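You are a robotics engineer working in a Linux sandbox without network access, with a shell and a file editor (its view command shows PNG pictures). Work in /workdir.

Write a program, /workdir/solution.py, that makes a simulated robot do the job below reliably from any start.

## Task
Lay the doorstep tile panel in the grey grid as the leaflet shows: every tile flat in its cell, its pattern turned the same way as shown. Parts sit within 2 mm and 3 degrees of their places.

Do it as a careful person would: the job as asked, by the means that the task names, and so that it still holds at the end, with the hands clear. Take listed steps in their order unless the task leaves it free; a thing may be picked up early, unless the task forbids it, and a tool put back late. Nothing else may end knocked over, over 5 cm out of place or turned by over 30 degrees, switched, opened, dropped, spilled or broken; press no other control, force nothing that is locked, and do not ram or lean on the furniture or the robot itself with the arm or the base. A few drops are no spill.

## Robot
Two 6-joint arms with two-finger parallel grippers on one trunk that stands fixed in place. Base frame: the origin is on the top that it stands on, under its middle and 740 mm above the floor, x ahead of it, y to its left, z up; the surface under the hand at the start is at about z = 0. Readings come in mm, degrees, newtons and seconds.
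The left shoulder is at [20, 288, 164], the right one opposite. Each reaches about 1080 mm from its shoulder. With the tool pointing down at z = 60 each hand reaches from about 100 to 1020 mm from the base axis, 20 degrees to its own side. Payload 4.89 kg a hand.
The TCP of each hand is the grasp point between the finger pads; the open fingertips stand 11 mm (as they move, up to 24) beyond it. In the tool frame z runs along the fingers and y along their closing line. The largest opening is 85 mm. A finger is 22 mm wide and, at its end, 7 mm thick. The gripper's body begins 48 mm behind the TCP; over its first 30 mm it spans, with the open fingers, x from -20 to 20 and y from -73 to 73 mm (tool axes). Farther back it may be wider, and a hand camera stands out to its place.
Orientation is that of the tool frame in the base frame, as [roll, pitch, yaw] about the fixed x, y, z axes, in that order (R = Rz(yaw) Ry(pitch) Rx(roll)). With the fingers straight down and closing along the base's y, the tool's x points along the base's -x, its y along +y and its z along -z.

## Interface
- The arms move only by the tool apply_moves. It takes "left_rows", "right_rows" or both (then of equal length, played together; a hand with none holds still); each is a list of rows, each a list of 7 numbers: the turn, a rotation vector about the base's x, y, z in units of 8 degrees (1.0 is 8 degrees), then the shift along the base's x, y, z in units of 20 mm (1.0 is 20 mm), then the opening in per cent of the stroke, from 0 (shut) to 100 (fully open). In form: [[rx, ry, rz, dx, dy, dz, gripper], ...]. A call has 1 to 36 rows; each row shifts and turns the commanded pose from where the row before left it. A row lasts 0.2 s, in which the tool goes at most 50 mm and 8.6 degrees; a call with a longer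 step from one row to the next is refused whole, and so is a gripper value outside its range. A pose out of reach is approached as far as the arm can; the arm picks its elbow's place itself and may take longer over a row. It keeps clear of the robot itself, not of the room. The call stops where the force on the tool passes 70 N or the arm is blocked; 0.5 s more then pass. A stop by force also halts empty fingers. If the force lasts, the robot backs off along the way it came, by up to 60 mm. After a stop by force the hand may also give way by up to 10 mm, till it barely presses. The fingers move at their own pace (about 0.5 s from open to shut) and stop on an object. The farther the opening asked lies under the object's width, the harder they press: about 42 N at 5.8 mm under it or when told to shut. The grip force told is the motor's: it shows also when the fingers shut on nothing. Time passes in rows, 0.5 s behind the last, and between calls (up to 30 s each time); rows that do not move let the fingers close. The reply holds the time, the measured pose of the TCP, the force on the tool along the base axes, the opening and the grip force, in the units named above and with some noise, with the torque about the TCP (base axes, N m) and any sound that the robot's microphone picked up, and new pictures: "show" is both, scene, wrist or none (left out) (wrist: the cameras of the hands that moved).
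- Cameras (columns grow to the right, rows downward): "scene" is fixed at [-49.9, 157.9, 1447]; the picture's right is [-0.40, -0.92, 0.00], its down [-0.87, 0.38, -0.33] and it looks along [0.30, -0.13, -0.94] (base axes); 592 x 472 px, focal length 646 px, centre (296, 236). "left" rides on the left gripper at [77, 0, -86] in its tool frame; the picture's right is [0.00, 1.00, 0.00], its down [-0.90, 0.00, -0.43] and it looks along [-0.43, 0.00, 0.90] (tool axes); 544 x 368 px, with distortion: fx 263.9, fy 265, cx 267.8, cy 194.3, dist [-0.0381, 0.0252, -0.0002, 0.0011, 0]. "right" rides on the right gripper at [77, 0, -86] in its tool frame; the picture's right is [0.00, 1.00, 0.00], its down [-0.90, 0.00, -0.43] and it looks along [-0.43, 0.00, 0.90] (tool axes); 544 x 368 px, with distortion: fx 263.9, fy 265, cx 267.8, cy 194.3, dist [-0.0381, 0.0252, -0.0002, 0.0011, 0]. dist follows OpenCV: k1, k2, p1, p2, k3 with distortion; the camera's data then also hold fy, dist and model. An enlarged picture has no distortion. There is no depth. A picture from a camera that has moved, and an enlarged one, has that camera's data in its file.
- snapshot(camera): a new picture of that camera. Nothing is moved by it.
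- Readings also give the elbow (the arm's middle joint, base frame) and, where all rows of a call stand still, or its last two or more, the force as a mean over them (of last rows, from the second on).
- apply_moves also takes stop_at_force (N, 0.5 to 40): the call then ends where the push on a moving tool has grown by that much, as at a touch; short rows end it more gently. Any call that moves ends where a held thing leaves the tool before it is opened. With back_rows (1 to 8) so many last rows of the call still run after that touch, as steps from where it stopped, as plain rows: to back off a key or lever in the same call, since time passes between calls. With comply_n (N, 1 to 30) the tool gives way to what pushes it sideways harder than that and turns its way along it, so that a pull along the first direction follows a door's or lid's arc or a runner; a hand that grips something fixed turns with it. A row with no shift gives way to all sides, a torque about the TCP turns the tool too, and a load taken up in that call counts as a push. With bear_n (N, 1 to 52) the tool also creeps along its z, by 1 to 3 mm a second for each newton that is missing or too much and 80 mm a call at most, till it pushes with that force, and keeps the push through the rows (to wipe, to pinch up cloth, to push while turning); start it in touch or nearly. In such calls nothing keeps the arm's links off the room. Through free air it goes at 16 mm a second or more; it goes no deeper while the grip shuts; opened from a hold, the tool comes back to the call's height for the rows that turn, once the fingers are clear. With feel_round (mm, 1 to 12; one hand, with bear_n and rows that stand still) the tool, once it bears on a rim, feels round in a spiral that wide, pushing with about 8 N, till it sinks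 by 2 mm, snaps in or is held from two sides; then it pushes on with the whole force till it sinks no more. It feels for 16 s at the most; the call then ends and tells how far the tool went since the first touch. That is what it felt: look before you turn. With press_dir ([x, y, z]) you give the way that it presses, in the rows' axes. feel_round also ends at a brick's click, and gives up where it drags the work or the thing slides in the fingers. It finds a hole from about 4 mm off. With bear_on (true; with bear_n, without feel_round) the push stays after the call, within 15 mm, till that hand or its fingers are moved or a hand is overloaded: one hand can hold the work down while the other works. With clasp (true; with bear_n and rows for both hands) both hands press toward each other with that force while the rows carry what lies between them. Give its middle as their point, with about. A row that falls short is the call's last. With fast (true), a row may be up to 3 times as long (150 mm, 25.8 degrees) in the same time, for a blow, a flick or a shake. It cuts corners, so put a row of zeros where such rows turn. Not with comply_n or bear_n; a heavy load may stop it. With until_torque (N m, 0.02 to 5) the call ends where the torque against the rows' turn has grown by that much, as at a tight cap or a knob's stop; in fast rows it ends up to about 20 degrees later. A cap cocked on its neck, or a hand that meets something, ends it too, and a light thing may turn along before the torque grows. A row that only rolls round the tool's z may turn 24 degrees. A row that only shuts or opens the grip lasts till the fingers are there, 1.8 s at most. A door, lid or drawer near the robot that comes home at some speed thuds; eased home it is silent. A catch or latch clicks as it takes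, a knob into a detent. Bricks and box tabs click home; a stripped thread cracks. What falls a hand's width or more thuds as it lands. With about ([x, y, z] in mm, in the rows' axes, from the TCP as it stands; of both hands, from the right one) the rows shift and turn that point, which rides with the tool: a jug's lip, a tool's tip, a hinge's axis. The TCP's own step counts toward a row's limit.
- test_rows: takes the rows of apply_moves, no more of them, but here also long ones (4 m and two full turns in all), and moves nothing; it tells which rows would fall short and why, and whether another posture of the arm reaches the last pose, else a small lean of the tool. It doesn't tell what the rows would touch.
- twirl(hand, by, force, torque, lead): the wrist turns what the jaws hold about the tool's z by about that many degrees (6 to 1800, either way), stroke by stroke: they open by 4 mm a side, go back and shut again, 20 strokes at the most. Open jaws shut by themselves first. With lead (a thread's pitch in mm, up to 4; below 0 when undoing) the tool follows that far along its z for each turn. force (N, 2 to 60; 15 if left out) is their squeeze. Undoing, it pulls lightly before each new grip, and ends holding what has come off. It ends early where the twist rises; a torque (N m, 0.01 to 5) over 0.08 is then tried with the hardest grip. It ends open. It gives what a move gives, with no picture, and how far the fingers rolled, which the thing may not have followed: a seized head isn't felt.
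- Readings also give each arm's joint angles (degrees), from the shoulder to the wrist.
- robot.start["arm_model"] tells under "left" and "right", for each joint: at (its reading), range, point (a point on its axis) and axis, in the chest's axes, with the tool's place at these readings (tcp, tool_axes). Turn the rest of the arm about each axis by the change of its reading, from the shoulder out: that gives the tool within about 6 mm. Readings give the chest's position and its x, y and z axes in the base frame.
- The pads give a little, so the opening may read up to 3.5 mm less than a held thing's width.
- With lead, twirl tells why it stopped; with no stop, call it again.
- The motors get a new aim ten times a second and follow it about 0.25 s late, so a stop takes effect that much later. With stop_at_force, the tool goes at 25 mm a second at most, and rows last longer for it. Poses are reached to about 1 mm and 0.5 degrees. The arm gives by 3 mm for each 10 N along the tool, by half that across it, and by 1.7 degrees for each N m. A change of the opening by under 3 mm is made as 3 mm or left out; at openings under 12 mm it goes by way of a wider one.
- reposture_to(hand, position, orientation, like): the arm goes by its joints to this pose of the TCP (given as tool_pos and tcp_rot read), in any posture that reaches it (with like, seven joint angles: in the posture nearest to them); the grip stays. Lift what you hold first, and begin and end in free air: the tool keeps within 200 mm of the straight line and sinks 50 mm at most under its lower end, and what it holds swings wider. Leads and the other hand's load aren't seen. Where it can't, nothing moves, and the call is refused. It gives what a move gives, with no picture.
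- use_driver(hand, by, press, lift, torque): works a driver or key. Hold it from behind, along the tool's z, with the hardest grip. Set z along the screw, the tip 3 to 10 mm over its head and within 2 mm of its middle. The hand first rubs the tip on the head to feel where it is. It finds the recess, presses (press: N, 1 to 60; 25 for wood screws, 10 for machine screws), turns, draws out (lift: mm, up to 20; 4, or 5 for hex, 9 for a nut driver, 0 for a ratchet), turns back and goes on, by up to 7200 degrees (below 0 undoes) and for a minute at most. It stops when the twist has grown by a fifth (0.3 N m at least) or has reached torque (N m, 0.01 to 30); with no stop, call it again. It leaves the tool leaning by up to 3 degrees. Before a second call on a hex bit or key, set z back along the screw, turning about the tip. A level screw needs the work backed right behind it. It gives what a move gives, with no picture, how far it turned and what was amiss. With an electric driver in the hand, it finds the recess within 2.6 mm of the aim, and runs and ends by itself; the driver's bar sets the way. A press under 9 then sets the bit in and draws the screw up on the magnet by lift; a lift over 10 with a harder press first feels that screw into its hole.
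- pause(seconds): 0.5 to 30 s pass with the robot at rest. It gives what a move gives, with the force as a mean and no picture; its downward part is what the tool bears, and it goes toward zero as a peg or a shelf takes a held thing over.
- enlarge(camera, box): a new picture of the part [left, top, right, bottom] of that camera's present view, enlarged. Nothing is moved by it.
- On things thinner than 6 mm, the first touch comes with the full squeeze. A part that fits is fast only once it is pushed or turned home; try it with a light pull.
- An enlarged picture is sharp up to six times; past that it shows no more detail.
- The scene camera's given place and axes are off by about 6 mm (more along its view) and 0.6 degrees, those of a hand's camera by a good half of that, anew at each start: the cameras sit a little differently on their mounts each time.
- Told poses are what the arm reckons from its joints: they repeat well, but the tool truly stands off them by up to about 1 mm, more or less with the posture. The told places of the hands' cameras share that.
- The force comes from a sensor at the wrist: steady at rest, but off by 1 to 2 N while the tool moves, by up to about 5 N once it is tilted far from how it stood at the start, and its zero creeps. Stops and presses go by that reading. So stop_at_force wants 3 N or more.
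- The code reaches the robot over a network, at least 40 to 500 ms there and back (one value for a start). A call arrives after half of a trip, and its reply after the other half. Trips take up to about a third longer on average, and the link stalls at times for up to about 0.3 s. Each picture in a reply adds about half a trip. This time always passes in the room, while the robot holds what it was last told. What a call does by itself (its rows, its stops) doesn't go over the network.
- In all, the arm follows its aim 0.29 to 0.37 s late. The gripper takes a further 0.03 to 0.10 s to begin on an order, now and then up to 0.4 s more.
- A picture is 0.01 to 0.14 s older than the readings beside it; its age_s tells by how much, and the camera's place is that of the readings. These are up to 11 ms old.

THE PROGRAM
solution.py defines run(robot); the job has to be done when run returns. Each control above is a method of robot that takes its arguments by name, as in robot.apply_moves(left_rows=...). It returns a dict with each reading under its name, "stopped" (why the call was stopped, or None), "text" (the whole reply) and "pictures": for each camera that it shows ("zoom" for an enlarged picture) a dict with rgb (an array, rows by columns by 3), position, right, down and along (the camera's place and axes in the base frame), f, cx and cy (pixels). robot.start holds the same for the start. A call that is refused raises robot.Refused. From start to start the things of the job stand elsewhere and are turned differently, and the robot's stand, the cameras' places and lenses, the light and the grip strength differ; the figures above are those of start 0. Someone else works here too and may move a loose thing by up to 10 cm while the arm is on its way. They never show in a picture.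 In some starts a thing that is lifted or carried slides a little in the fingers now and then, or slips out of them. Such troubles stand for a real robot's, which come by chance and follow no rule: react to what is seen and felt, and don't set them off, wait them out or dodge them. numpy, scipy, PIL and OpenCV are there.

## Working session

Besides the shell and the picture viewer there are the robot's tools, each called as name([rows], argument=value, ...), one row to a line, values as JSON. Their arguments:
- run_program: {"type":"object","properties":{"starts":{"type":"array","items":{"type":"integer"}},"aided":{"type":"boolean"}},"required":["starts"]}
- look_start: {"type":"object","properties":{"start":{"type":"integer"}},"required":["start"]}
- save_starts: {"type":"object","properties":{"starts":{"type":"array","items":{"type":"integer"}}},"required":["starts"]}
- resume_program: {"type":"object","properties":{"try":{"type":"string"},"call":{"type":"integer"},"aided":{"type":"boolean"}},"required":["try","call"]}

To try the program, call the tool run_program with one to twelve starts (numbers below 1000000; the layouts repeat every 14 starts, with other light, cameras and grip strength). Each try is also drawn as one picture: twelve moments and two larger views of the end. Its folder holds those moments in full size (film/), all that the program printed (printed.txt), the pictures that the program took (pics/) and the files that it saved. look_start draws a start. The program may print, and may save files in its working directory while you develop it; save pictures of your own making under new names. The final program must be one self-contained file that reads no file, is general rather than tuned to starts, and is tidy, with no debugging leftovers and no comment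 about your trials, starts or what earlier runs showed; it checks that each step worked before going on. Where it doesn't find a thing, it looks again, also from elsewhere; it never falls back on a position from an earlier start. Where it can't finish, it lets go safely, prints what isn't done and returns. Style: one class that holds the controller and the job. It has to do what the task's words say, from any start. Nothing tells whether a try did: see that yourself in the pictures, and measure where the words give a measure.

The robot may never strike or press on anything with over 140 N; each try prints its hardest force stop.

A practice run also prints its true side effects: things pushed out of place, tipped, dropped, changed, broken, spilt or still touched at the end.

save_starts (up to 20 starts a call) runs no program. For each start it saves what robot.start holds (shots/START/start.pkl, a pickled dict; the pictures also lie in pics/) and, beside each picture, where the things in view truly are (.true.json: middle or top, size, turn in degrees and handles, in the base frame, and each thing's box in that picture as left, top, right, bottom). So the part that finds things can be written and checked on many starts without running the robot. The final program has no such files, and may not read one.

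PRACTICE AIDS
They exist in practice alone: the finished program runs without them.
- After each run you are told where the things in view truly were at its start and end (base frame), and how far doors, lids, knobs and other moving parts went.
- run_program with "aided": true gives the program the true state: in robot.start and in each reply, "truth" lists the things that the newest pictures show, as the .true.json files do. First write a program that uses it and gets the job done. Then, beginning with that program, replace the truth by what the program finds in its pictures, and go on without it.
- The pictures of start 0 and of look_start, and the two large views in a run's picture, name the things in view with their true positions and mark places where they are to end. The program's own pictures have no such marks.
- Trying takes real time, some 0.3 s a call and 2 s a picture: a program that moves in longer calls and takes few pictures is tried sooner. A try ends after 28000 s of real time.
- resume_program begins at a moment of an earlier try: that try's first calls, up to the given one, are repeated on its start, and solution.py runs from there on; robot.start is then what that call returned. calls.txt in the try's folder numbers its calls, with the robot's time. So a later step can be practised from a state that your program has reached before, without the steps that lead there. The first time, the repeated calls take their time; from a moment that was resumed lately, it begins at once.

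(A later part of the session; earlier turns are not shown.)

```bash
cd /workdir/dev; cat d_see.py
```

```text
    # ------------------------------------------------------------ finding
    def evidence(self, view):
        if view.hand not in self.wood:
            table = level_points(WORK_AREA, 0, 10)
            self.wood[view.hand] = np.median(sample(view, tints(view.image), table)[visible(view, table)], 0)
        return colour_evidence(view.image, self.wood[view.hand])

    def off_grid(self, points):
        """How far points lie outside the grid and its lugs."""
        points = place(np.linalg.inv(self.site), points)
        return -np.maximum(signed_depth(GRID.faces, points), signed_depth(GRID_LUGS, points))

    def relief(self, points, margin, without=None):
        """The height of the highest thing that lies within a margin of each point."""
        heights = RIB_TOP * (self.off_grid(points) < margin)
        for tile in self.loose + self.laid:
            if tile is not without:
                heights = np.maximum(heights, tile.pose[2, 3] * (depth_in(tile, points) > -margin))
        return heights

    def scan(self, view, kinds, height, area=WORK_AREA, pixel=2.0):
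        """Sightings, the best first, of these kinds of things with tops about at that height."""
        points = level_points(area, height, pixel)
        eye = view.camera[:3, 3]
        seen = np.linalg.norm(points[..., :2] - eye[:2], axis=-1) < 1.5 * (eye[2] - height)
        seen &= ((points[..., :2] >= WORK_AREA[0]) & (points[..., :2] <= WORK_AREA[1])).all(-1)
        seen[seen] = visible(SimpleNamespace(**{**vars(view), "tiles": []}), points[seen])
        if not seen.any():
            return []
        maps = {colour: sample(view, image, points) * seen for colour, image in self.evidence(view).items()}
        if self.site is not None:
            on_grid = self.off_grid(points) < 4
            maps["black"] *= ~on_grid | (height > TABLE_TILE_TOP)
            maps["ground"] = np.where(on_grid, seen, maps["ground"])
        matches = []
        for kind in kinds:
            if kind == "triangle" and height > TABLE_TILE_TOP:  # its gloss can look as grey as the grid
                found = outline_matches(kind, sample(view, view.image, points), seen, pixel)
            else:
                found = best_matches(kind, maps, pixel)
            matches += [(kind, *match) for match in found]
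        matches.sort(key=lambda match: -match[1])
        return [tile_at(kind, pose(*points[row, column], yaw)) for kind, _, row, column, yaw in matches]

    def best_fit(self, view, kind, guesses, spread):
        """The best fit of a tile's edges from these guesses."""
        if kind == "triangle":  # its dark walls can make it look shifted or turned
            back = guesses[0][:3, 3] - view.camera[:3, 3]
            shifts = np.eye(4), pose(*back[:2] / back[2] * -4)
            turns = [pose(0, -4.3) @ pose(yaw=yaw) @ pose(0, 4.3) for yaw in (0, 135, -135)]
            guesses = [shift @ guess @ turn for turn in turns for shift in shifts for guess in guesses]
        fits = []
        for guess in guesses:
            fits.append(fit_shape([view], SHAPES[kind], guess, spread, (5, 3.5, 2.5, 1.5, 1), feet=True))
            if fits[-1].support > 0.92 and fits[-1].shown > 0.5:
                break
        return max(fits, key=lambda fit: fit.support * (fit.shown > 0.5))

    def triangulate(self, view, kind, guesses):
        """The pose of a tile that lies anyhow, from this view and one from a little aside; or None."""
        first = self.best_fit(view, kind, guesses, ANYHOW)
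        across = view.tool[:2, 1] * 50
        if first.support < 0.7 or first.shown < 0.5 \
                or not any(self.go(view.hand, pose(*side * across, 5) @ view.tool) for side in (1, -1)):
            return None
        other = self.look_closely(view.hand, kind, first.pose, 30)
        second = self.best_fit(other, kind, [first.pose, *guesses], ANYHOW)
        second = nearest_turn(second.pose, first.pose, SHAPES[kind].period)
        fit = fit_shape([view, other], SHAPES[kind], first.pose, ANYHOW, (2, 2, 1.5, 1),
                        feet=True, hints=[first.pose, second])
        return fit.pose if fit.support > 0.75 else None

    def impossible(self, tile):
        """Whether a tile would sink into the table, the grid or a tile that is more surely there."""
        rim = SHAPES[tile.kind].points
        under = place(tile.pose, np.r_[rim, rim / 2] - (0, 0, THICKNESS))
        floor = CELL_FLOOR * (self.off_grid(under) < -4)
        coloured = [other for other in self.loose if other.kind != "triangle"]
        for other in self.laid + coloured * (tile.kind == "triangle"):
            floor = np.maximum(floor, other.pose[2, 3] * (depth_in(other, under) > 3))
        return (floor - under[:, 2]).max() > 4.5

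    def is_laid(self, view, tile):
        """Whether what the view shows is just one of the laid tiles."""
        return any(alike(seen_at(other.pose[2, 3], view, tile), other, 6, 12) for other in self.laid)

    def examine(self, hand, guess):
        """Measures the tile that should lie there and notes it; gives None if none is seen."""
        kind, shape, frame = guess.kind, SHAPES[guess.kind], None
        self.loose = [tile for tile in self.loose if tile is not guess]
        view = self.look_closely(hand, kind, guess.pose, 25)
        sightings = self.scan(view, [kind], guess.pose[2, 3], around(guess.pose, shape.radius + 45), 1.2)
        starts = [tile.pose for tile in sightings if distance(tile.pose, guess.pose) < shape.radius + 10]
        starts = starts[:2] + [guess.pose]
        if on_table(guess):
            fit = self.best_fit(view, kind, starts, ON_TABLE)
            if fit.support > 0.8 and fit.shown > 0.5:
                frame = fit.pose
        if frame is None and self.last_seen is not None:
            frame = self.triangulate(view, kind, starts)
        if frame is None:
            return None
        tile = tile_at(kind, nearest_turn(frame, guess.pose, shape.period))
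        if on_table(tile):
            tile = seen_at(THICKNESS, view, tile)
        if self.impossible(tile) or self.is_laid(view, tile):
            return None
        self.loose = [other for other in self.loose if not collide(tile, other)] + [tile]
        return tile

    def survey(self, hand, spot, reach, kinds, chance=0.0):
        """Looks around a spot and examines each new thing that looks like one of these tiles."""
        if not self.peer(hand, (*spot[:2], 0), reach, 0.44 * reach, chance):
            return
        view = self.look(hand)
        sightings = self.scan(view, kinds, THICKNESS)
        if self.last_seen is not None:  # a tile may have come to lie on something
            area = around(pose(*spot[:2]), 0.5 * reach)
            sightings += self.scan(view, kinds, RIB_TOP + THICKNESS, area, reach / 220)
        for sighting in sightings:
            known = self.is_laid(view, sighting) or any(alike(sighting, tile, 15, 20) for tile in self.loose)
            if not known and self.missing(sighting.kind) > -2:
                self.examine(hand, sighting)

    def missing(self, kind):
        """How many tiles of a kind are neither laid nor known to lie somewhere."""
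        return sum(other == kind for other, _ in PANEL) - sum(tile.kind == kind for tile in self.loose + self.laid)

    def search(self, kinds):
        """Looks for missing tiles, first where one was last seen, then everywhere."""
        tours = [((x, side * y), 450) for x, y in SURVEY_SPOTS for side in (1, -1)]
        if self.last_seen is not None:
            near = [(self.last_seen, reach) for reach in (240, 300, 240, 300)]
            tours = near + tours + [(self.site[:3, 3], 280)] * 3
        for number, (spot, reach) in enumerate(tours):
            kinds = [kind for kind in kinds if self.missing(kind) > 0]
            if not kinds:
                break
            hands = sorted(self.grid, key=lambda hand: -SIDE[hand] * spot[1])
            either = reach < 450 and abs(spot[1]) < 250
            self.survey(hands[number % len(hands) if either else 0], spot, reach, kinds, 0.25 * (number > 0))

    def find_leaflet(self, view):
        """Locates the leaflet's lower edge by its white margin against the wood around it."""
        across, up = LEAFLET_WIDTH / 2 - 4, np.linspace(10, 200, 12)
        margin = np.r_[[(4, y, 0) for y in np.linspace(-across, across, 24)],
                       [(x, side * across, 0) for x in up for side in (1, -1)]]
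        outward = np.r_[[(-1, 0, 0)] * 24, [(0, side, 0) for _ in up for side in (1, -1)]]
        lean = pose(pitch=LEAFLET_LEAN - 90)
        marks = place(lean, [margin, margin + 12 * outward])
        white = cv2.GaussianBlur(self.evidence(view)["white"], (0, 0), 1)

        def best_of(xs, ys, yaws):
            shifts, found = np.array(list(itertools.product(xs, ys, [0]))), []
            for yaw in yaws:
                inside, outside = shifts[:, None] + place(pose(yaw=yaw), marks)[:, None]
                score = (sample(view, white, inside) - sample(view, white, outside, 1.0)).clip(0).mean(1)
                found.append((score.max(), *shifts[score.argmax(), :2], yaw))
            return max(found)

        _, x, y, yaw = best_of(np.arange(380, 720, 5), np.arange(-300, 300, 7), np.arange(-16, 17, 2))
        score, x, y, yaw = best_of(x + np.arange(-8, 9), y + np.arange(-12, 13), yaw + np.arange(-2, 2.1, 0.5))
        if score > 0.6:
            self.leaflet = pose(x, y, 0, yaw) @ lean
        return score > 0.6

    def find_grid(self, hand, spot):
        if self.peer(hand, (*spot, 0), 450, 200):
            for sighting in self.scan(self.look(hand), ["grid"], RIB_TOP - 3, pixel=4.0)[:1]:
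                self.site = raised(sighting.pose, 3)
        return self.site is not None

    def calibrate(self, hand, reach):
        """Measures the grid, and how the camera sits on the hand, from several sides."""
        views, hints = [], []
        self.park(OTHER[hand])
        for yaw, lean in ((0, 0), (90, 10), (0, 30), (-90, 10), (45, -10), (-45, -10), (135, 20)):
            tool = self.aimed(hand, self.site[:3, 3], reach, SIDE[hand] * yaw, lean)
            if len(views) < 4 and self.go(hand, tool):
                view = self.look(hand)
                for sighting in self.scan(view, ["grid"], RIB_TOP - 3, around(self.site, 200), 3.0)[:1]:
                    views.append(view)
                    hints.append(raised(nearest_turn(sighting.pose, self.site, 180), 3))
        if len(views) < 3:
            return False
        rough = fit_shape(views, GRID, self.site, (20, 20, 2, 3, 0.1, 0.1), (4, 4, 2.5, 1.5),
                          mount_spread=MOUNT_SPREAD, hints=hints)
        crest = self.feel_frame(hand, rough.pose) if rough.support > 0.6 else None
        if crest is None:
            return False
        fine = fit_shape(views, GRID, raised(rough.pose, crest - rough.pose[2, 3]),
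                         (2, 2, 0.01, 1, 0.05, 0.05), (2, 1.2, 1), mount_spread=MOUNT_SPREAD)
        if fine.support > 0.6:
            self.site = self.grid[hand] = fine.pose
            self.mount_error[hand] = rough.mount @ fine.mount
        return fine.support > 0.6

    def feel_frame(self, hand, grid):
        """The height of the grid's frame, felt with the fingertips on one of its long bars."""
        for side, yaw in itertools.product((1, -1), (90, -90)):
            touch = grid @ tool_pose(0, side * 83, finger_reach(STROKE), yaw)
            if self.clearance(hand, touch, STROKE)[0] > 0 and self.go(hand, raised(touch, 25)):
                height = self.touch_down(hand, touch)
                self.slide(hand, raised(self.tool(hand), 40))
                if height is not None and abs(height - grid[2, 3]) < 4:
                    return height
        return None

    def sight_grid(self, hand):
        """The grid as seen from here, which is free of the errors of arm and camera mount."""
        view, held = self.look(hand), self.held[hand]
        if held is not None:
            view.tiles.append(tile_at(held.kind, view.tool @ held.in_hand))
        fit = fit_shape([view], GRID, self.grid[hand], GRID_NEARBY, (3, 2, 1.2, 1))
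        return fit.pose if fit.support > 0.6 else self.grid[hand]
```

```bash
cd /workdir/dev; cat e_job.py
```

```text
    # ----------------------------------------------------------- planning
    def grasp_pose(self, tile, grip, lean):
        """The tool pose whose open fingertips straddle a tile down to its underside."""
        opening = SHAPES[tile.kind].width + FINGER_ROOM
        tool = tool_pose(0, 0, 0, grip, lean) @ pose(np.sign(lean) * 6, 0, 5 - finger_reach(opening))
        return tile.pose @ raised(tool, -THICKNESS - fingertip_height(tool, opening))

    def hindrance(self, tile, tool):
        """How far above that pose the things around a tile would stop the open fingers."""
        opening = SHAPES[tile.kind].width + FINGER_ROOM
        sides = np.outer((1, -1), opening / 2 + np.array([0, 9])).ravel()
        heights = finger_reach(opening) - np.arange(0, 30, 6)
        points = place(tool, list(itertools.product((-11, 0, 11), sides, heights)))
        return max((self.relief(points, 1.5, tile) - points[:, 2]).max(), 0)

    def room(self, hand, tools, opening):
        """The clearance of these poses once the other hand is parked."""
        return self.clearance(hand, tools, opening, self.parking(OTHER[hand]))

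    def safe(self, hand, tools, opening):
        return self.room(hand, tools, opening) > 0

    def seat_poses(self, hand, kind, cell, in_hand):
        """The safe tool poses that put a tile, held in that way, into a cell."""
        seats = same_looks(self.grid[hand] @ cell, SHAPES[kind].period)
        tools = np.array(seats) @ np.linalg.inv(in_hand)
        return list(tools[self.safe(hand, tools, SHAPES[kind].width + FINGER_ROOM)])

    def plan_grasp(self, tile, cell, hand, grip, lean):
        """One way to grasp a tile, or None. A direct one serves to lay it, the others to move it."""
        tool = self.grasp_pose(tile, grip, lean)
        room = self.room(hand, [tool, raised(tool, 25), tool @ pose(z=-LOOK_BACK)],
                         SHAPES[tile.kind].width + FINGER_ROOM).min()
        hindrance = self.hindrance(tile, tool) if room > 0 else np.inf
        if hindrance > (2.5 if on_table(tile) else THICKNESS - 3):
            return None
        seats = []
        if lean == 0 and on_table(tile):
            seats = self.seat_poses(hand, tile.kind, cell, np.linalg.inv(tool) @ tile.pose)[:1]
        stops = [self.unwound(hand, stop) for stop in [self.tool(hand), tool, *seats]]
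        ways = np.abs(np.diff(stops, axis=0)).sum(0)
        effort = ways[:2].sum() + 2 * ways[3] + 400 * LEANS.index(lean) + 200 * hindrance + 50 * max(10 - room, 0)
        effort += (0 if seats else 2000) + (0 if self.parked(OTHER[hand]) else 500)
        return SimpleNamespace(hand=hand, way=(hand, grip, lean), tool=tool, room=room,
                               direct=bool(seats), effort=effort)

    def plan_grasps(self, tile, cell, leans=LEANS):
        ways = itertools.product(self.grid, SHAPES[tile.kind].grips, leans)
        return filter(None, (self.plan_grasp(tile, cell, *way) for way in ways))

    def press_pose(self, point, yaw, lean=0):
        """The tool pose that sets the lowest part of the shut fingertips on a point."""
        return tool_pose(*point, yaw, lean) @ pose(np.sign(lean) * FINGER_WIDTH / 2, 0, -finger_reach(0))

    def free_shifts(self, tile):
        """The shifts along which a tile can slide to open table, the shortest first."""
        rim, shifts = place(tile.pose, SHAPES[tile.kind].points), []
        stands = np.array([self.base[hand][:2] for hand in SIDE] + [(0, 0)])

        def from_stands(points):
            return np.linalg.norm(points[:, None, :2] - stands, axis=-1).min()

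        for heading in range(0, 360, 15):
            for length in range(8, 200, 8):
                shift = pose(yaw=heading)[:3, 0] * length
                if self.relief(rim + shift, 1, tile).any() or from_stands(rim + shift) < min(from_stands(rim), 90):
                    break
                if length % DRAG_STROKE == 0 and not self.relief(rim + shift, 5, tile).any():
                    shifts.append(shift)
        return sorted(shifts, key=np.linalg.norm)

    def plan_drags(self, tile, cell):
        """Ways (hand, tool pose on the tile, shift) to drag a tile to where it can be grasped."""
        middle = place(tile.pose, SHAPES[tile.kind].corners.mean(0))
        presses = []
        for lean, yaw, hand in itertools.product(LEANS, range(0, 360, 15), self.grid):
            press = self.press_pose(middle, yaw, lean)
            if self.safe(hand, [press, raised(press, 15), press @ pose(z=-LOOK_BACK)], 30).all():
                presses.append((hand, press))
        others = self.loose
        for shift in self.free_shifts(tile) if presses else []:
            self.loose = [other for other in others if other is not tile]
            useful = all(any(self.plan_grasps(tile_at(tile.kind, pose(*part * shift) @ tile.pose), cell))
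                         for part in (1, 0.7))
            self.loose = others
            for hand, press in presses if useful else []:
                if self.safe(hand, straight(press, pose(*shift) @ press, 15), 30).all():
                    yield hand, press, shift

    # ----------------------------------------------------------- handling
    def touch_down(self, hand, goal, beyond=4.0):
        """Lowers the tool, at the end slowly, till it touches; gives the fingertips' height."""
        slow = raised(goal, 4)
        poses = [*straight(self.tool(hand), slow, 5), *straight(slow, raised(goal, -beyond), 1)]
        if self.play(hand, poses, stop_at_force=TOUCH_FORCE):
            return None
        return fingertip_height(self.tool(hand), self.width(hand))

    def settle(self, hand, goal, good):
        """The arm lands a little differently each time: bobs up and down till it lands well."""
        for attempt in range(25):
            tool = self.tool(hand)
            turned_well, placed_well = good(tool, 1 + attempt / 12)
            if turned_well and placed_well:
                return
            aim, lifted = tool.copy(), raised(tool, 2)
            aim[:3, 3] += 0.7 * (goal - tool)[:3, 3]
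            if not turned_well:
                aim[:3, :3] = goal[:3, :3]
                lifted = lifted @ pose(yaw=0.7 * (-1) ** attempt, pitch=0.5)
            if not self.play(hand, [lifted, *straight(raised(aim, 2), aim, 0.7)]):
                return

    def withdraw(self, hand):
        """Draws the fingers back to where the camera sees what they have left."""
        tool = raised(self.tool(hand), 20)
        self.play(hand, [*straight(self.tool(hand), tool, 7), *straight(tool, tool @ pose(z=20 - LOOK_BACK), 25)])

    def holding(self, hand):
        held = self.held[hand]
        return held is not None and abs(self.width(hand) - SHAPES[held.kind].width + 1) < 3.5

    def let_go(self, hand):
        """Opens the fingers and draws them back; gives the tile's pose as it was left."""
        held, self.held[hand] = self.held[hand], None
        left = self.tool(hand) @ held.in_hand
        self.last_seen = left[:3, 3]
        self.set_opening(hand, SHAPES[held.kind].width + 8)
        self.withdraw(hand)
        return left

    def put_down(self, hand):
        """Lowers the held tile onto whatever is under it and lets it go."""
        if self.holding(hand):
            height = (self.tool(hand) @ self.held[hand].in_hand)[2, 3] - THICKNESS
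            self.touch_down(hand, raised(self.tool(hand), -height))
        return self.let_go(hand)

    def approach(self, hand, tile, tool):
        """Brings the hand near a tile and measures that anew; gives None if either fails."""
        self.park(OTHER[hand])
        if not (self.go(hand, tool @ pose(z=-LOOK_BACK)) and self.in_reach(hand, [raised(tool, 25), raised(tool, -3)])):
            return None
        found = self.examine(hand, tile)
        if found is None:
            self.last_seen = tile.pose[:3, 3]
        return found

    def pick(self, tile, cell, plan):
        """Takes a tile up; gives the plan as it was carried out, or None if the hand is empty."""
        hand, shape, expected = plan.hand, SHAPES[tile.kind], plan.tool
        self.opening[hand] = shape.width + FINGER_ROOM
        tile = self.approach(hand, tile, plan.tool)
        plan = tile and self.plan_grasp(tile, cell, *plan.way)
        if not plan or not close(plan.tool, expected, 20, 20):
            return None
        self.slide(hand, raised(plan.tool, 25), rest=0)
        touched = self.touch_down(hand, plan.tool, 4 if on_table(tile) else 0) is not None
        short = self.tool(hand)[2, 3] - plan.tool[2, 3]
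        if (not touched or abs(short) > 4) if on_table(tile) else short > THICKNESS - 2:
            self.withdraw(hand)
            return None
        frame = raised(tile.pose, short) if on_table(tile) else tile.pose
        growth = fingertip_height(plan.tool, self.width(hand)) - fingertip_height(plan.tool, shape.width)
        tool = raised(plan.tool, short + growth + (THICKNESS - SHALLOW_GRIP if plan.direct else 1.2))
        self.slide(hand, tool)
        self.settle(hand, tool, lambda now, slack: (True, abs(now[2, 3] - tool[2, 3]) < 0.3 * slack))
        self.set_opening(hand, shape.width - SQUEEZE)
        in_hand = np.linalg.inv(self.tool(hand)) @ frame
        balls = np.c_[place(in_hand, spine(tile.kind, 7)), np.full(7, 0.7 * shape.width)]
        self.held[hand] = SimpleNamespace(kind=tile.kind, in_hand=in_hand, balls=balls)
        self.loose = [other for other in self.loose if other is not tile]
        if self.holding(hand):
            lowest = place(frame, shape.corners)[:, 2].min() - THICKNESS
            self.slide(hand, raised(self.tool(hand), max(carry_height(tile.kind) - lowest, 15)), 7)
        if not self.holding(hand):
            self.let_go(hand)
            return None
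        return plan

    def stage(self, hand, cell):
        """Sets the held tile down on open table, where it can be taken up for laying."""
        held = self.held[hand]
        now = self.tool(hand) @ held.in_hand
        level = pose(z=THICKNESS, yaw=coordinates(now)[3])
        spots = level_points([(130, -500), (470, 500)], 0, 20).reshape(-1, 3)
        spots = spots[(self.relief(spots, 30) == 0) & (np.hypot(*(spots - now[:3, 3]).T[:2]) > 35)]
        options = [(np.linalg.norm(spot - now[:3, 3]) + abs(turn), pose(*spot, turn) @ level)
                   for spot in spots for turn in (0, 45, -45, 90, -90)]
        refusals = 0
        for _, frame in sorted(options, key=lambda option: option[0]):
            tile, tool = tile_at(held.kind, frame), frame @ np.linalg.inv(held.in_hand)
            if (self.relief(place(frame, SHAPES[held.kind].points), 22).any()
                    or not self.safe(hand, [tool, raised(tool, 25), tool @ pose(z=-LOOK_BACK)], STROKE).all()
                    or not any(plan.direct and plan.room > 10 for plan in self.plan_grasps(tile, cell, [0]))):
                continue
            if self.go(hand, raised(tool, carry_height(held.kind))) and self.holding(hand):
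                self.put_down(hand)
                self.loose.append(tile)
                return
            refusals += 1
            if refusals == 5 or not self.holding(hand):
                break
        self.put_down(hand)

    def rub(self, hand, press, shifts, force):
        """Slides the shut fingertips, pressed on a tile, through the shifts; gives their last height."""
        opening, self.opening[hand], height = self.opening[hand], 0.0, None
        if self.go(hand, raised(press, 15)):
            self.set_opening(hand, 0)
            if self.touch_down(hand, press) is not None:
                start = self.tool(hand)
                self.play(hand, [start] * 5 + [pose(*shift) @ start for shift in shifts],
                          bear_n=force, press_dir=[0, 0, -1])
                height = fingertip_height(self.tool(hand), 0)
            self.withdraw(hand)
        self.set_opening(hand, opening)
        return height

    def drag(self, tile, cell):
        """Drags a tile that the fingers can't get around one stroke toward where they can."""
        for hand, press, shift in itertools.islice(self.plan_drags(tile, cell), 4):
            self.opening[hand] = 30.0
            found = self.approach(hand, tile, press)
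            if found and distance(found.pose, tile.pose) < 6:
                shift = shift * DRAG_STROKE / np.linalg.norm(shift)
                self.rub(hand, press, np.outer(np.linspace(0, 1, 10), shift), DRAG_FORCE)
                self.loose = [other for other in self.loose if other is not found]
                self.last_seen = found.pose[:3, 3] + shift
                self.examine(hand, tile_at(tile.kind, pose(*shift) @ found.pose))
            if not any(other is tile for other in self.loose):
                return

    # ------------------------------------------------------------- laying
    def measure_held(self, hand):
        """Measures how the tile sits in the fingers; tells whether it could."""
        held = self.held[hand]
        expected = self.tool(hand) @ held.in_hand
        view = self.look_closely(hand, held.kind, expected, 8)
        fit = fit_shape([view], SHAPES[held.kind], expected, IN_HAND, (3, 2, 1.2, 1), feet=True)
        if fit.support > 0.75:
            held.in_hand = np.linalg.inv(view.tool) @ fit.pose
        return fit.support > 0.75

    def insert(self, hand, cell):
        """Lowers the held tile into the mouth of its cell; tells whether it got there."""
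        held = self.held[hand]
        over, mouth = carry_height(held.kind) - CELL_FLOOR, RIB_HEIGHT + 2.5
        tools = self.by_turn(hand, self.seat_poses(hand, held.kind, cell, held.in_hand))
        if not any(self.holding(hand) and self.go(hand, raised(tool, over)) for tool in tools):
            return False
        for height in (over, mouth):
            if not self.holding(hand):
                return False
            seat = self.sight_grid(hand) @ cell
            clear = self.measure_held(hand)
            seat = nearest_turn(seat, self.tool(hand) @ held.in_hand, SHAPES[held.kind].period)
            tool = seat @ np.linalg.inv(held.in_hand)
            clear = clear and self.safe(hand, tool, self.opening[hand])[0]
            if clear and height == over:
                clear = (self.slide(hand, raised(tool, THICKNESS + 4))
                         and self.slide(hand, raised(tool, mouth), 2, stop_at_force=TOUCH_FORCE))
            if not clear:
                self.slide(hand, raised(self.tool(hand), over - mouth), 7)
                return False

        def good(now, slack):
            shifts = corner_shifts(held.kind, now @ held.in_hand, seat)
            mean = shifts.mean(0)
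            return np.abs(shifts - mean).max() < 0.25 * slack, np.hypot(*mean[:2]) < 0.3 * slack

        self.settle(hand, raised(tool, mouth), good)
        if self.holding(hand):
            depth = self.tool(hand)[2, 3] - tool[2, 3] + 1
            self.slide(hand, raised(self.tool(hand), -depth), 0.5, stop_at_force=TOUCH_FORCE)
        return True

    def bed_in(self, hand, kind, cell, doubtful, grid=None):
        """Checks that a tile lies flat in its cell, and rubs it in while it rests on a rib.

        An empty cell has much the same outline, so a doubtful tile has to be felt as well.
        """
        shape, felt_flat = SHAPES[kind], False
        for attempt in range(4):
            seat = (self.sight_grid(hand) if grid is None or attempt else grid) @ cell
            view = self.look_closely(hand, kind, seat, 12)
            view.tiles = []
            fit = fit_shape([view], shape, seat, IN_SEAT, (2, 1.2, 1))
            support, leeway = (0.65, 2) if felt_flat else (0.8, 1.3)
            looks_flat = fit.support > support and aside(kind, fit.pose, seat) < leeway
            if looks_flat and (felt_flat or not doubtful):
                return True
            if attempt == 3:
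                break
            frame = seat if looks_flat else self.triangulate(view, kind, [raised(seat, 3)])
            frame = raised(seat, 1.5) if frame is None else nearest_turn(frame, seat, shape.period)
            if aside(kind, frame, seat) > 12:
                break
            # Rub at the middle or, if the tile is askew, at the end that is farther off.
            points = spine(kind, 3) + shape.corners.mean(0) / 2
            misses = (place(seat, points) - place(frame, points)) * (1, 1, 0)
            best = np.linalg.norm(misses, axis=1).argmax() if np.linalg.norm(misses[0] - misses[2]) > 1.5 else 1
            presses = [self.press_pose(place(frame, points[best]), yaw) for yaw in range(0, 360, 45)]
            presses = self.by_turn(hand, np.array(presses)[self.safe(hand, presses, 30)])
            circles = np.c_[np.tile(disc(0, 0, 1.5)[::6], (2, 1)), np.zeros(16)]
            shifts = np.r_[np.outer(np.linspace(0, 1, 6), misses[best]), misses[best] + circles, [misses[best]]]
            height = self.rub(hand, presses[0], shifts, RUB_FORCE) if presses else None
            if height is None:
                break
            felt_flat = abs(height - seat[2, 3]) < 1.5
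        return False

    # ------------------------------------------------------------ the job
    def prepare(self):
        """Finds leaflet, grid and tiles and calibrates the cameras; tells whether work can begin."""
        for hand in SIDE:
            self.rise(hand)
        for hand in SIDE:
            self.park(hand)
        for hand, y, lean in (("left", 0, -5), ("right", -80, 5), ("left", 80, 5), ("right", 0, -5)):
            self.park(OTHER[hand])
            if self.go(hand, self.aimed(hand, np.array([540.0, y, 40]), 480, 0, lean)):
                if self.find_leaflet(self.look(hand)):
                    break
        if not any(self.find_grid(hand, (x, side * y)) for x, y in SURVEY_SPOTS for hand, side in SIDE.items()):
            return False
        for hand, side in SIDE.items():
            if any(self.calibrate(hand, reach) for reach in (240, 280, 220)):
                for x, y in SURVEY_SPOTS:
                    self.survey(hand, (x, side * y), 450, TILES)
        if self.grid:
            self.search(TILES)
        return bool(self.grid)

    def choose(self, kind, cell, tried):
        """The loose tile and the plan that promise most; a plan of None means to drag it."""
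        options = []
        for tile in self.loose:
            if tile.kind == kind:
                for plan in [*self.plan_grasps(tile, cell), None]:
                    way = plan and plan.way
                    failures = sum(way == other and distance(tile.pose, frame) < 20 for other, frame in tried)
                    effort = (plan.effort if plan else 7000) + 2500 * failures - (0 if on_table(tile) else 8000)
                    options.append((effort, tile, plan))
        return min(options, key=lambda option: option[0])[1:] if options else (None, None)

    def lay(self, kind, cell):
        """Gets a tile of that kind into a cell; tells whether it was seen to lie flat there."""
        tried, refusals, searched_in_vain = [], 0, False
        for _ in range(ATTEMPTS):
            if not searched_in_vain:
                self.search([kind])
                searched_in_vain = self.missing(kind) > 0
            tile, plan = self.choose(kind, cell, tried)
            if tile is None or refusals == 2:
                break
            tried.append((plan and plan.way, tile.pose))
            if plan is None:
                self.drag(tile, cell)
                continue
            plan = self.pick(tile, cell, plan)
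            if plan is None:
                continue
            hand, seat = plan.hand, self.grid[plan.hand] @ cell
            inserted = plan.direct and self.insert(hand, cell)
            dropped = not self.holding(hand)
            if not (inserted or dropped):
                refusals += plan.direct
                self.stage(hand, cell)
            elif distance(self.let_go(hand), seat) < 30 and self.bed_in(hand, kind, cell, dropped):
                self.laid.append(SimpleNamespace(kind=kind, pose=seat, cell=cell))
                return True
        return False

    def check_panel(self):
        """Looks at every laid tile once more, and strikes off those that don't lie right."""
        hand, viewpoint = min(self.grid, key=self.parked), None
        for tile in self.laid[::-1]:
            if viewpoint is None or not close(self.tool(hand), viewpoint, 1, 1):
                self.peer(hand, self.site[:3, 3], 270, 130)
                grid, viewpoint = self.sight_grid(hand), self.tool(hand)
            if not self.bed_in(hand, tile.kind, tile.cell, tile.kind == "triangle", grid):
                self.laid = [other for other in self.laid if other is not tile]
                self.last_seen = tile.pose[:3, 3]

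    def open_cells(self):
        return [(kind, cell) for kind, cell in PANEL if not any(tile.cell is cell for tile in self.laid)]

    def work(self):
        """Fills the cells in the leaflet's order, then checks them and mends what is amiss."""
        if not self.prepare():
            print("The grid could not be found and measured.")
            return
        for _ in range(ROUNDS):
            for kind, cell in self.open_cells():
                if not self.lay(kind, cell):
                    break
            self.check_panel()
            if not self.open_cells():
                return

    def clear_hands(self):
        for hand in SIDE:
            if self.held[hand] is not None:
                self.put_down(hand)
        for hand in SIDE:
            if not self.park(hand):
                self.rise(hand)

    def run(self):
        for stage in (self.work, self.clear_hands):
            try:
                stage()
            except self.robot.Refused as refusal:
                print("The robot refused a call:", refusal)
        if self.open_cells():
            print("Not laid:", ", ".join(kind for kind, _ in self.open_cells()))


def run(robot):
    TileLayer(robot).run()
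```

```bash
cd /workdir/dev; cat tail.py; cat s.py; cat v.sh; cat lib.py; cat plan_test.py; ls /workdir/runs | tail -20; cat /tmp/pv.py
```

```text
# ======================= development tail =======================
import pickle as _pk, time as _tm, traceback as _tb
np.set_printoptions(precision=2,suppress=True,linewidth=200)
_LOG=open('log.txt','w');_FITS=[];_T=[None];_depth=[0];_N=[0]
def _say(*a):
    print('%4d %6.1f'%(_N[0],_T[0].reading['time_s']),' '*_depth[0],*a,file=_LOG,flush=True)
def _fmt(x):
    if isinstance(x,np.ndarray) and x.shape==(4,4):
        return str(coordinates(x@FINGERS_DOWN if x[2,2]<0 else x))
    if isinstance(x,SimpleNamespace):
        if hasattr(x,'image'): return 'view'
        return '{'+' '.join(f'{k}={_fmt(v)}' for k,v in vars(x).items() if k not in('balls','mount'))+'}'
    if isinstance(x,(float,np.floating)): return '%.2f'%x
    if isinstance(x,np.ndarray) and x.size>8: return str(x[-1])
    if isinstance(x,(list,tuple)): return '['+', '.join(_fmt(v) for v in x[:4])+']'
    if callable(x): return ''
    return str(x)
def _wrap(name):
    f=getattr(TileLayer,name,None)
    if f is None: return
    def g(self,*a,**k):
        _say(name,*[_fmt(x) for x in a]);_depth[0]+=1;t=_tm.time()
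        try: r=f(self,*a,**k)
        finally: _depth[0]-=1
        h=[x for x in a if isinstance(x,str) and x in SIDE] or [x.hand for x in a if hasattr(x,'hand')]
        _say('=',name,_fmt(r),*([_fmt(self.tool(h[0])),'w',self.width(h[0]),self.reading[h[0]+'_force']] if h else []),'(%.0fs)'%(_tm.time()-t))
        return r
    setattr(TileLayer,name,g)
for _n in 'prepare calibrate find_leaflet find_grid feel_frame survey lay pick examine touch_down settle measure_held insert bed_in rub stage drag let_go put_down check_panel sight_grid'.split(): _wrap(_n)
_go=TileLayer.go
def _go2(self,hand,goal):
    r=_go(self,hand,goal)
    if not r:_say('GO FAILED',hand,_fmt(goal),_fmt(self.tool(hand)),self.reading['stopped'],self.clearance(hand,goal,self.opening[hand]))
    return r
TileLayer.go=_go2
_fit=fit_shape
def fit_shape(views,shape,start,spread,*a,**k):
    r=_fit(views,shape,start,spread,*a,**k);kind=[n for n in SHAPES if SHAPES[n] is shape][0]
    _say('fit',kind,'#%d'%len(_FITS),'sup %.2f shown %.2f'%(r.support,r.shown),_fmt(r.pose),'d',coordinates(np.linalg.inv(start)@r.pose))
    _FITS.append(([v.n for v in views],kind,start,r.pose,r.support,[v.camera for v in views]));return r
_VIEWS=[];_look=TileLayer.look
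def _look2(self,hand,box=None):
    v=_look(self,hand,box);v.n=len(_VIEWS);_VIEWS.append(SimpleNamespace(**{**vars(v),'image':cv2.imencode('.png',v.image.astype(np.uint8))[1],'tiles':v.tiles,'truth':self.robot.last.get('truth')}));_say('look v%d'%v.n);return v
TileLayer.look=_look2
class _W:
    def __init__(s,r): s.r=r;s.start=r.start;s.Refused=r.Refused;s.last={}
    def __getattr__(s,n):
        def g(**k):
            r=getattr(s.r,n)(**k);_N[0]+=1;s.last=r
            if n=='test_rows' and 'fall short' in r['text']:_say('TEST',r['text'][:200])
            if n=='apply_moves' and r['stopped'] and ('stop_at_force' not in k or 'changed by as much' not in r['stopped']):_say('STOP',r['stopped'][:200])
            return r
        return g
def run(robot):
    t=TileLayer(_W(robot));_T[0]=t
    try: _main(t)
    except Exception: _say(_tb.format_exc());raise
    finally:
        _pk.dump((_VIEWS,_FITS,{k:v for k,v in vars(t).items() if k!='robot'}),open('out.pkl','wb'))
def _main(t):
    t.run();_say('TRUTH',[(x['name'][:7],x['centre'],x['yaw']) for x in t.robot.last.get('truth') or []])
import sys,re,glob
for run in sys.argv[1:]:
    L=open(glob.glob(f'/workdir/runs/{run}*/log.txt')[0]).read().splitlines();out=[];cur=None
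    for l in L:
        w=l.split()
        if len(w)<3 or not w[0].isdigit():continue
        if w[2]=='lay': cur=[w[3][:3],int(w[0]),'']
        if cur:
            if w[2]=='STRESS': cur[2]+='D'
            if w[2]=='STOP': cur[2]+='!' if 'left the tool' in l else 'S'
            if w[2]=='pick': cur[2]+='p'
            if w[2]=='rub': cur[2]+='r'
            if w[2]=='stage': cur[2]+='s'
            if w[2]=='survey': cur[2]+='v'
            if w[2]=='drag': cur[2]+='g'
            if w[2]=='TEST': cur[2]+='T'
            if w[2:5]==['=','bed_in','False']: cur[2]+='B'
            if w[2:5]==['=','pick','None']: cur[2]+='0'
            if w[2:5]==['=','insert','False']: cur[2]+='I'
            if w[2:4]==['=','lay']: out.append(f"{cur[0]}@{cur[1]}:"+re.sub(r'(.)\1{3,}',lambda m:m.group(1)+str(len(m.group(0))),cur[2])[:60]+('' if w[4]=='True' else ' FAIL'));cur=None
        elif w[2]=='check_panel': out.append(f'check@{w[0]}')
        elif w[2]=='rub': out.append('r')
        elif w[2:5]==['=','bed_in','False']: out.append('B')
    print(run,' '.join(o for o in out if not re.fullmatch(r'...@\d+:(p|psp)',o)))
# usage: v.sh run from to [grep -v pattern]
awk -v a=$2 -v b=$3 '$1>=a && $1<=b' /workdir/runs/$1*/log.txt | grep -vE "${4:-look v| fit |touch_down (left|right)|settle (left|right)|let_go|sight_grid|measure_held (left|right)}" | sed -E 's/ +/ /g; s/\[ /[/g; s/ \]/]/g; s/\. /.0 /g; s/\([0-9]+s\)//; s/(\.[0-9])[0-9]/\1/g; s/\.0\b//g; s/(kind|pose)=//g; s/ w [0-9.]+ \[[^]]*\]//' | cut -c1-${W:-170}
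import pickle,numpy as np,cv2,sys,glob,time,json,importlib.util
np.set_printoptions(precision=2,suppress=True,linewidth=170)
src=''.join(open(f'/workdir/dev/{n}').read() for n in sorted(__import__('os').listdir('/workdir/dev')) if n[1]=='_' and n.endswith('.py'))
exec(compile(src,'main','exec'))
open('/tmp/main.py','w').write(src)
def survey(s):
    V,T,st=pickle.load(open(glob.glob(f'/workdir/runs/008_start{s}/out.pkl')[0],'rb'))
    for v in V: v.image=v.image.astype(np.float32)
    things={}
    for tr in T+[st['truth']]:
        for x in (tr['things'] if isinstance(tr,dict) else tr or []): things[x['name'],tuple(x['centre'])]=x
    class R: start=st
    t=TileLayer(R);T=list(things.values())
    L=[x for x in T if x['name']=='leaflet'][0]
    t.leaflet=pose(*L['centre'][:2],0,L['yaw']+90)@pose(-90,0,0,0,-60)
    for v in V:
        o=OTHER[v.hand];c=coordinates(t.parking(o));t.reading[o+'_tool_pos']=c[:3];t.reading[o+'_tcp_rot']=c[:2:-1]
        t.furnish(v,v.hand,v.tool)
    return t,V,T
def mosaic(ims,cols,name='/tmp/a.png'):
    h=max(i.shape[0] for i in ims);w=max(i.shape[1] for i in ims)
    out=np.zeros((h*((len(ims)+cols-1)//cols),w*cols,3),np.uint8)
    for k,i in enumerate(ims):
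        i=np.nan_to_num(i).clip(0,255)
        if i.ndim==2:i=np.dstack([i]*3)
        out[k//cols*h:k//cols*h+i.shape[0],k%cols*w:k%cols*w+i.shape[1]]=i
    cv2.imwrite(name,out[...,::-1])
NAMES={'flower tile':'flower','black triangle tile':'triangle','red oblong tile':'red oblong','green oblong tile':'green oblong','blue fan tile':'fan','sawtooth border tile':'sawtooth'}
def true_pose(x):
    k=NAMES[x['name']];F=pose(*x['centre'][:2],x['centre'][2]+6,x['yaw'])
    if k=='triangle':F=F@pose(9,9,0,-45)
    if k=='sawtooth':F=F@pose(yaw=-90)
    return k,F
def draw(v,kind,F,size=300,feet=True,reach=1):
    sh=SHAPES[kind];c=project(v.camera,v,F[:3,3]);r=np.abs(project(v.camera,v,place(F,np.r_[sh.corners,sh.corners-(0,0,12)]))-c).max()*1.15
    k=size/2/r;M=np.array([[k,0,size/2-k*c[0]],[0,k,size/2-k*c[1]]])
    im=cv2.warpAffine(v.image,M,(size,size),flags=cv2.INTER_CUBIC).clip(0,255).astype(np.uint8)
    e=find_edges(v,sh,F,reach,feet)
    if e:
        for p,q,f in zip(project(v.camera,v,place(F,e.marks)),e.pixels,e.found):
            p=tuple((16*(M@[*p,1])).astype(int).tolist());q=tuple((16*(M@[*q,1])).astype(int).tolist())
            cv2.circle(im,p,20,(0,255,0) if f else (255,0,0),-1,cv2.LINE_AA,4)
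            if f: cv2.line(im,p,q,(255,0,255),1,cv2.LINE_AA,4)
    return im
def label(im,s): cv2.putText(im,s,(3,12),0,.42,(255,255,0));return im
def load(run):
    V,F,S=pickle.load(open(glob.glob(f'/workdir/runs/{run}*/out.pkl')[0],'rb'))
    return Lazy(V),F,S
class Lazy:
    def __init__(s,V): s.V=V
    def __len__(s): return len(s.V)
    def __getitem__(s,i):
        v=s.V[i]
        return SimpleNamespace(**{**vars(v),'image':cv2.imdecode(v.image,1).astype(np.float32)})
def history(run,name,a=0,b=1e9,tol=1.5):
    V,F,S=load(run);known=[]
    calls={int(l.split('look v')[1]):int(l.split()[0]) for l in open(glob.glob(f'/workdir/runs/{run}*/log.txt')[0]) if 'look v' in l}
    for i in range(len(V)):
        for x in V.V[i].truth or []:
            if name in x['name'] and not any(np.abs(np.subtract(x['centre'],k)).max()<=tol for k in known):
                known.append(x['centre'])
                if a<=calls[i]<=b: print(f"@{calls[i]} v{i} {[int(c) for c in x['centre']]} {int(x['yaw'])}",end='; ')
    print()
exec(open('/workdir/dev/lib.py').read())
LAY=pickle.load(open('/tmp/layouts.pkl','rb'))
st=pickle.load(open('/workdir/shots/0/start.pkl','rb'))
GRIDS=pickle.load(open('/tmp/grids.pkl','rb'))
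def setup(k):
    class R: start=st
    t=TileLayer(R);T=LAY[k]
    L=[x for x in T if x['name']=='leaflet'][0]
    t.leaflet=pose(*L['centre'][:2],0,L['yaw']+90)@pose(-90,0,0,0,-60)
    t.reading=dict(t.reading)
    for o in SIDE:
        cc=coordinates(t.parking(o));t.reading[o+'_tool_pos']=cc[:3];t.reading[o+'_tcp_rot']=cc[:2:-1]
    t.site=GRIDS[k];t.grid={o:t.site for o in SIDE}
    t.loose=[tile_at(*true_pose(x)) for x in T if x['name'] in NAMES]
    return t
if __name__=='__main__':
  for k in map(int,sys.argv[1:]):
    t=setup(k);out=[]
    for kind,cell in PANEL:
        tile,plan=t.choose(kind,cell,[]);xy=tile.pose[:2,3].round().astype(int).tolist()
        if plan is None:
            t0=time.time();dr=next(t.plan_drags(tile,cell),None)
            out.append(f"{kind[:5]}{xy} DRAG "+(f"{dr[0]} {coordinates(dr[1]@FINGERS_DOWN)[3:5].round()} {dr[2][:2].round()}" if dr else f'NONE shifts={len(t.free_shifts(tile))}')+' %.0fs'%(time.time()-t0))
        elif not plan.direct: out.append(f"{kind[:5]}:{plan.way[2]}")
        t.loose=[o for o in t.loose if o is not tile]
    print(k,' | '.join(out),flush=True)
012_start19
012_start21
012_start22
012_start23
013_start20
014_start16
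014_start17
014_start19
014_start22
014_start23
014_start25
015_start29
015_start30
015_start32
015_start34
015_start35
015_start37
015_start38
015_start40
015_start41
exec(open('/workdir/dev/lib.py').read())
def views(run,a,b):
    return [int(l.split('look v')[1]) for l in open(glob.glob(f'/workdir/runs/{run}*/log.txt')[0]) if 'look v' in l and a<=int(l.split()[0])<=b]
ims=[]
for arg in sys.argv[1:]:
    run,a,b,x,y,n=arg.split(',');V,F,S=load(run);k=0
    for i in views(run,int(a),int(b)):
        v=V[i];p=np.array([float(x),float(y),18]);c=project(v.camera,v,p)
        if not visible(SimpleNamespace(**{**vars(v),'tiles':[]}),p[None])[0]: continue
        s=3*distance(v.camera,pose(*p))/v.focal[0];M=np.array([[s,0,150-s*c[0]],[0,s,150-s*c[1]]])
        ims.append(label(cv2.warpAffine(v.image,M,(300,300),flags=cv2.INTER_CUBIC).clip(0,255).astype(np.uint8),f'{run[-2:]} v{i}'));k+=1
        if k==int(n):break
mosaic(ims,4)
```

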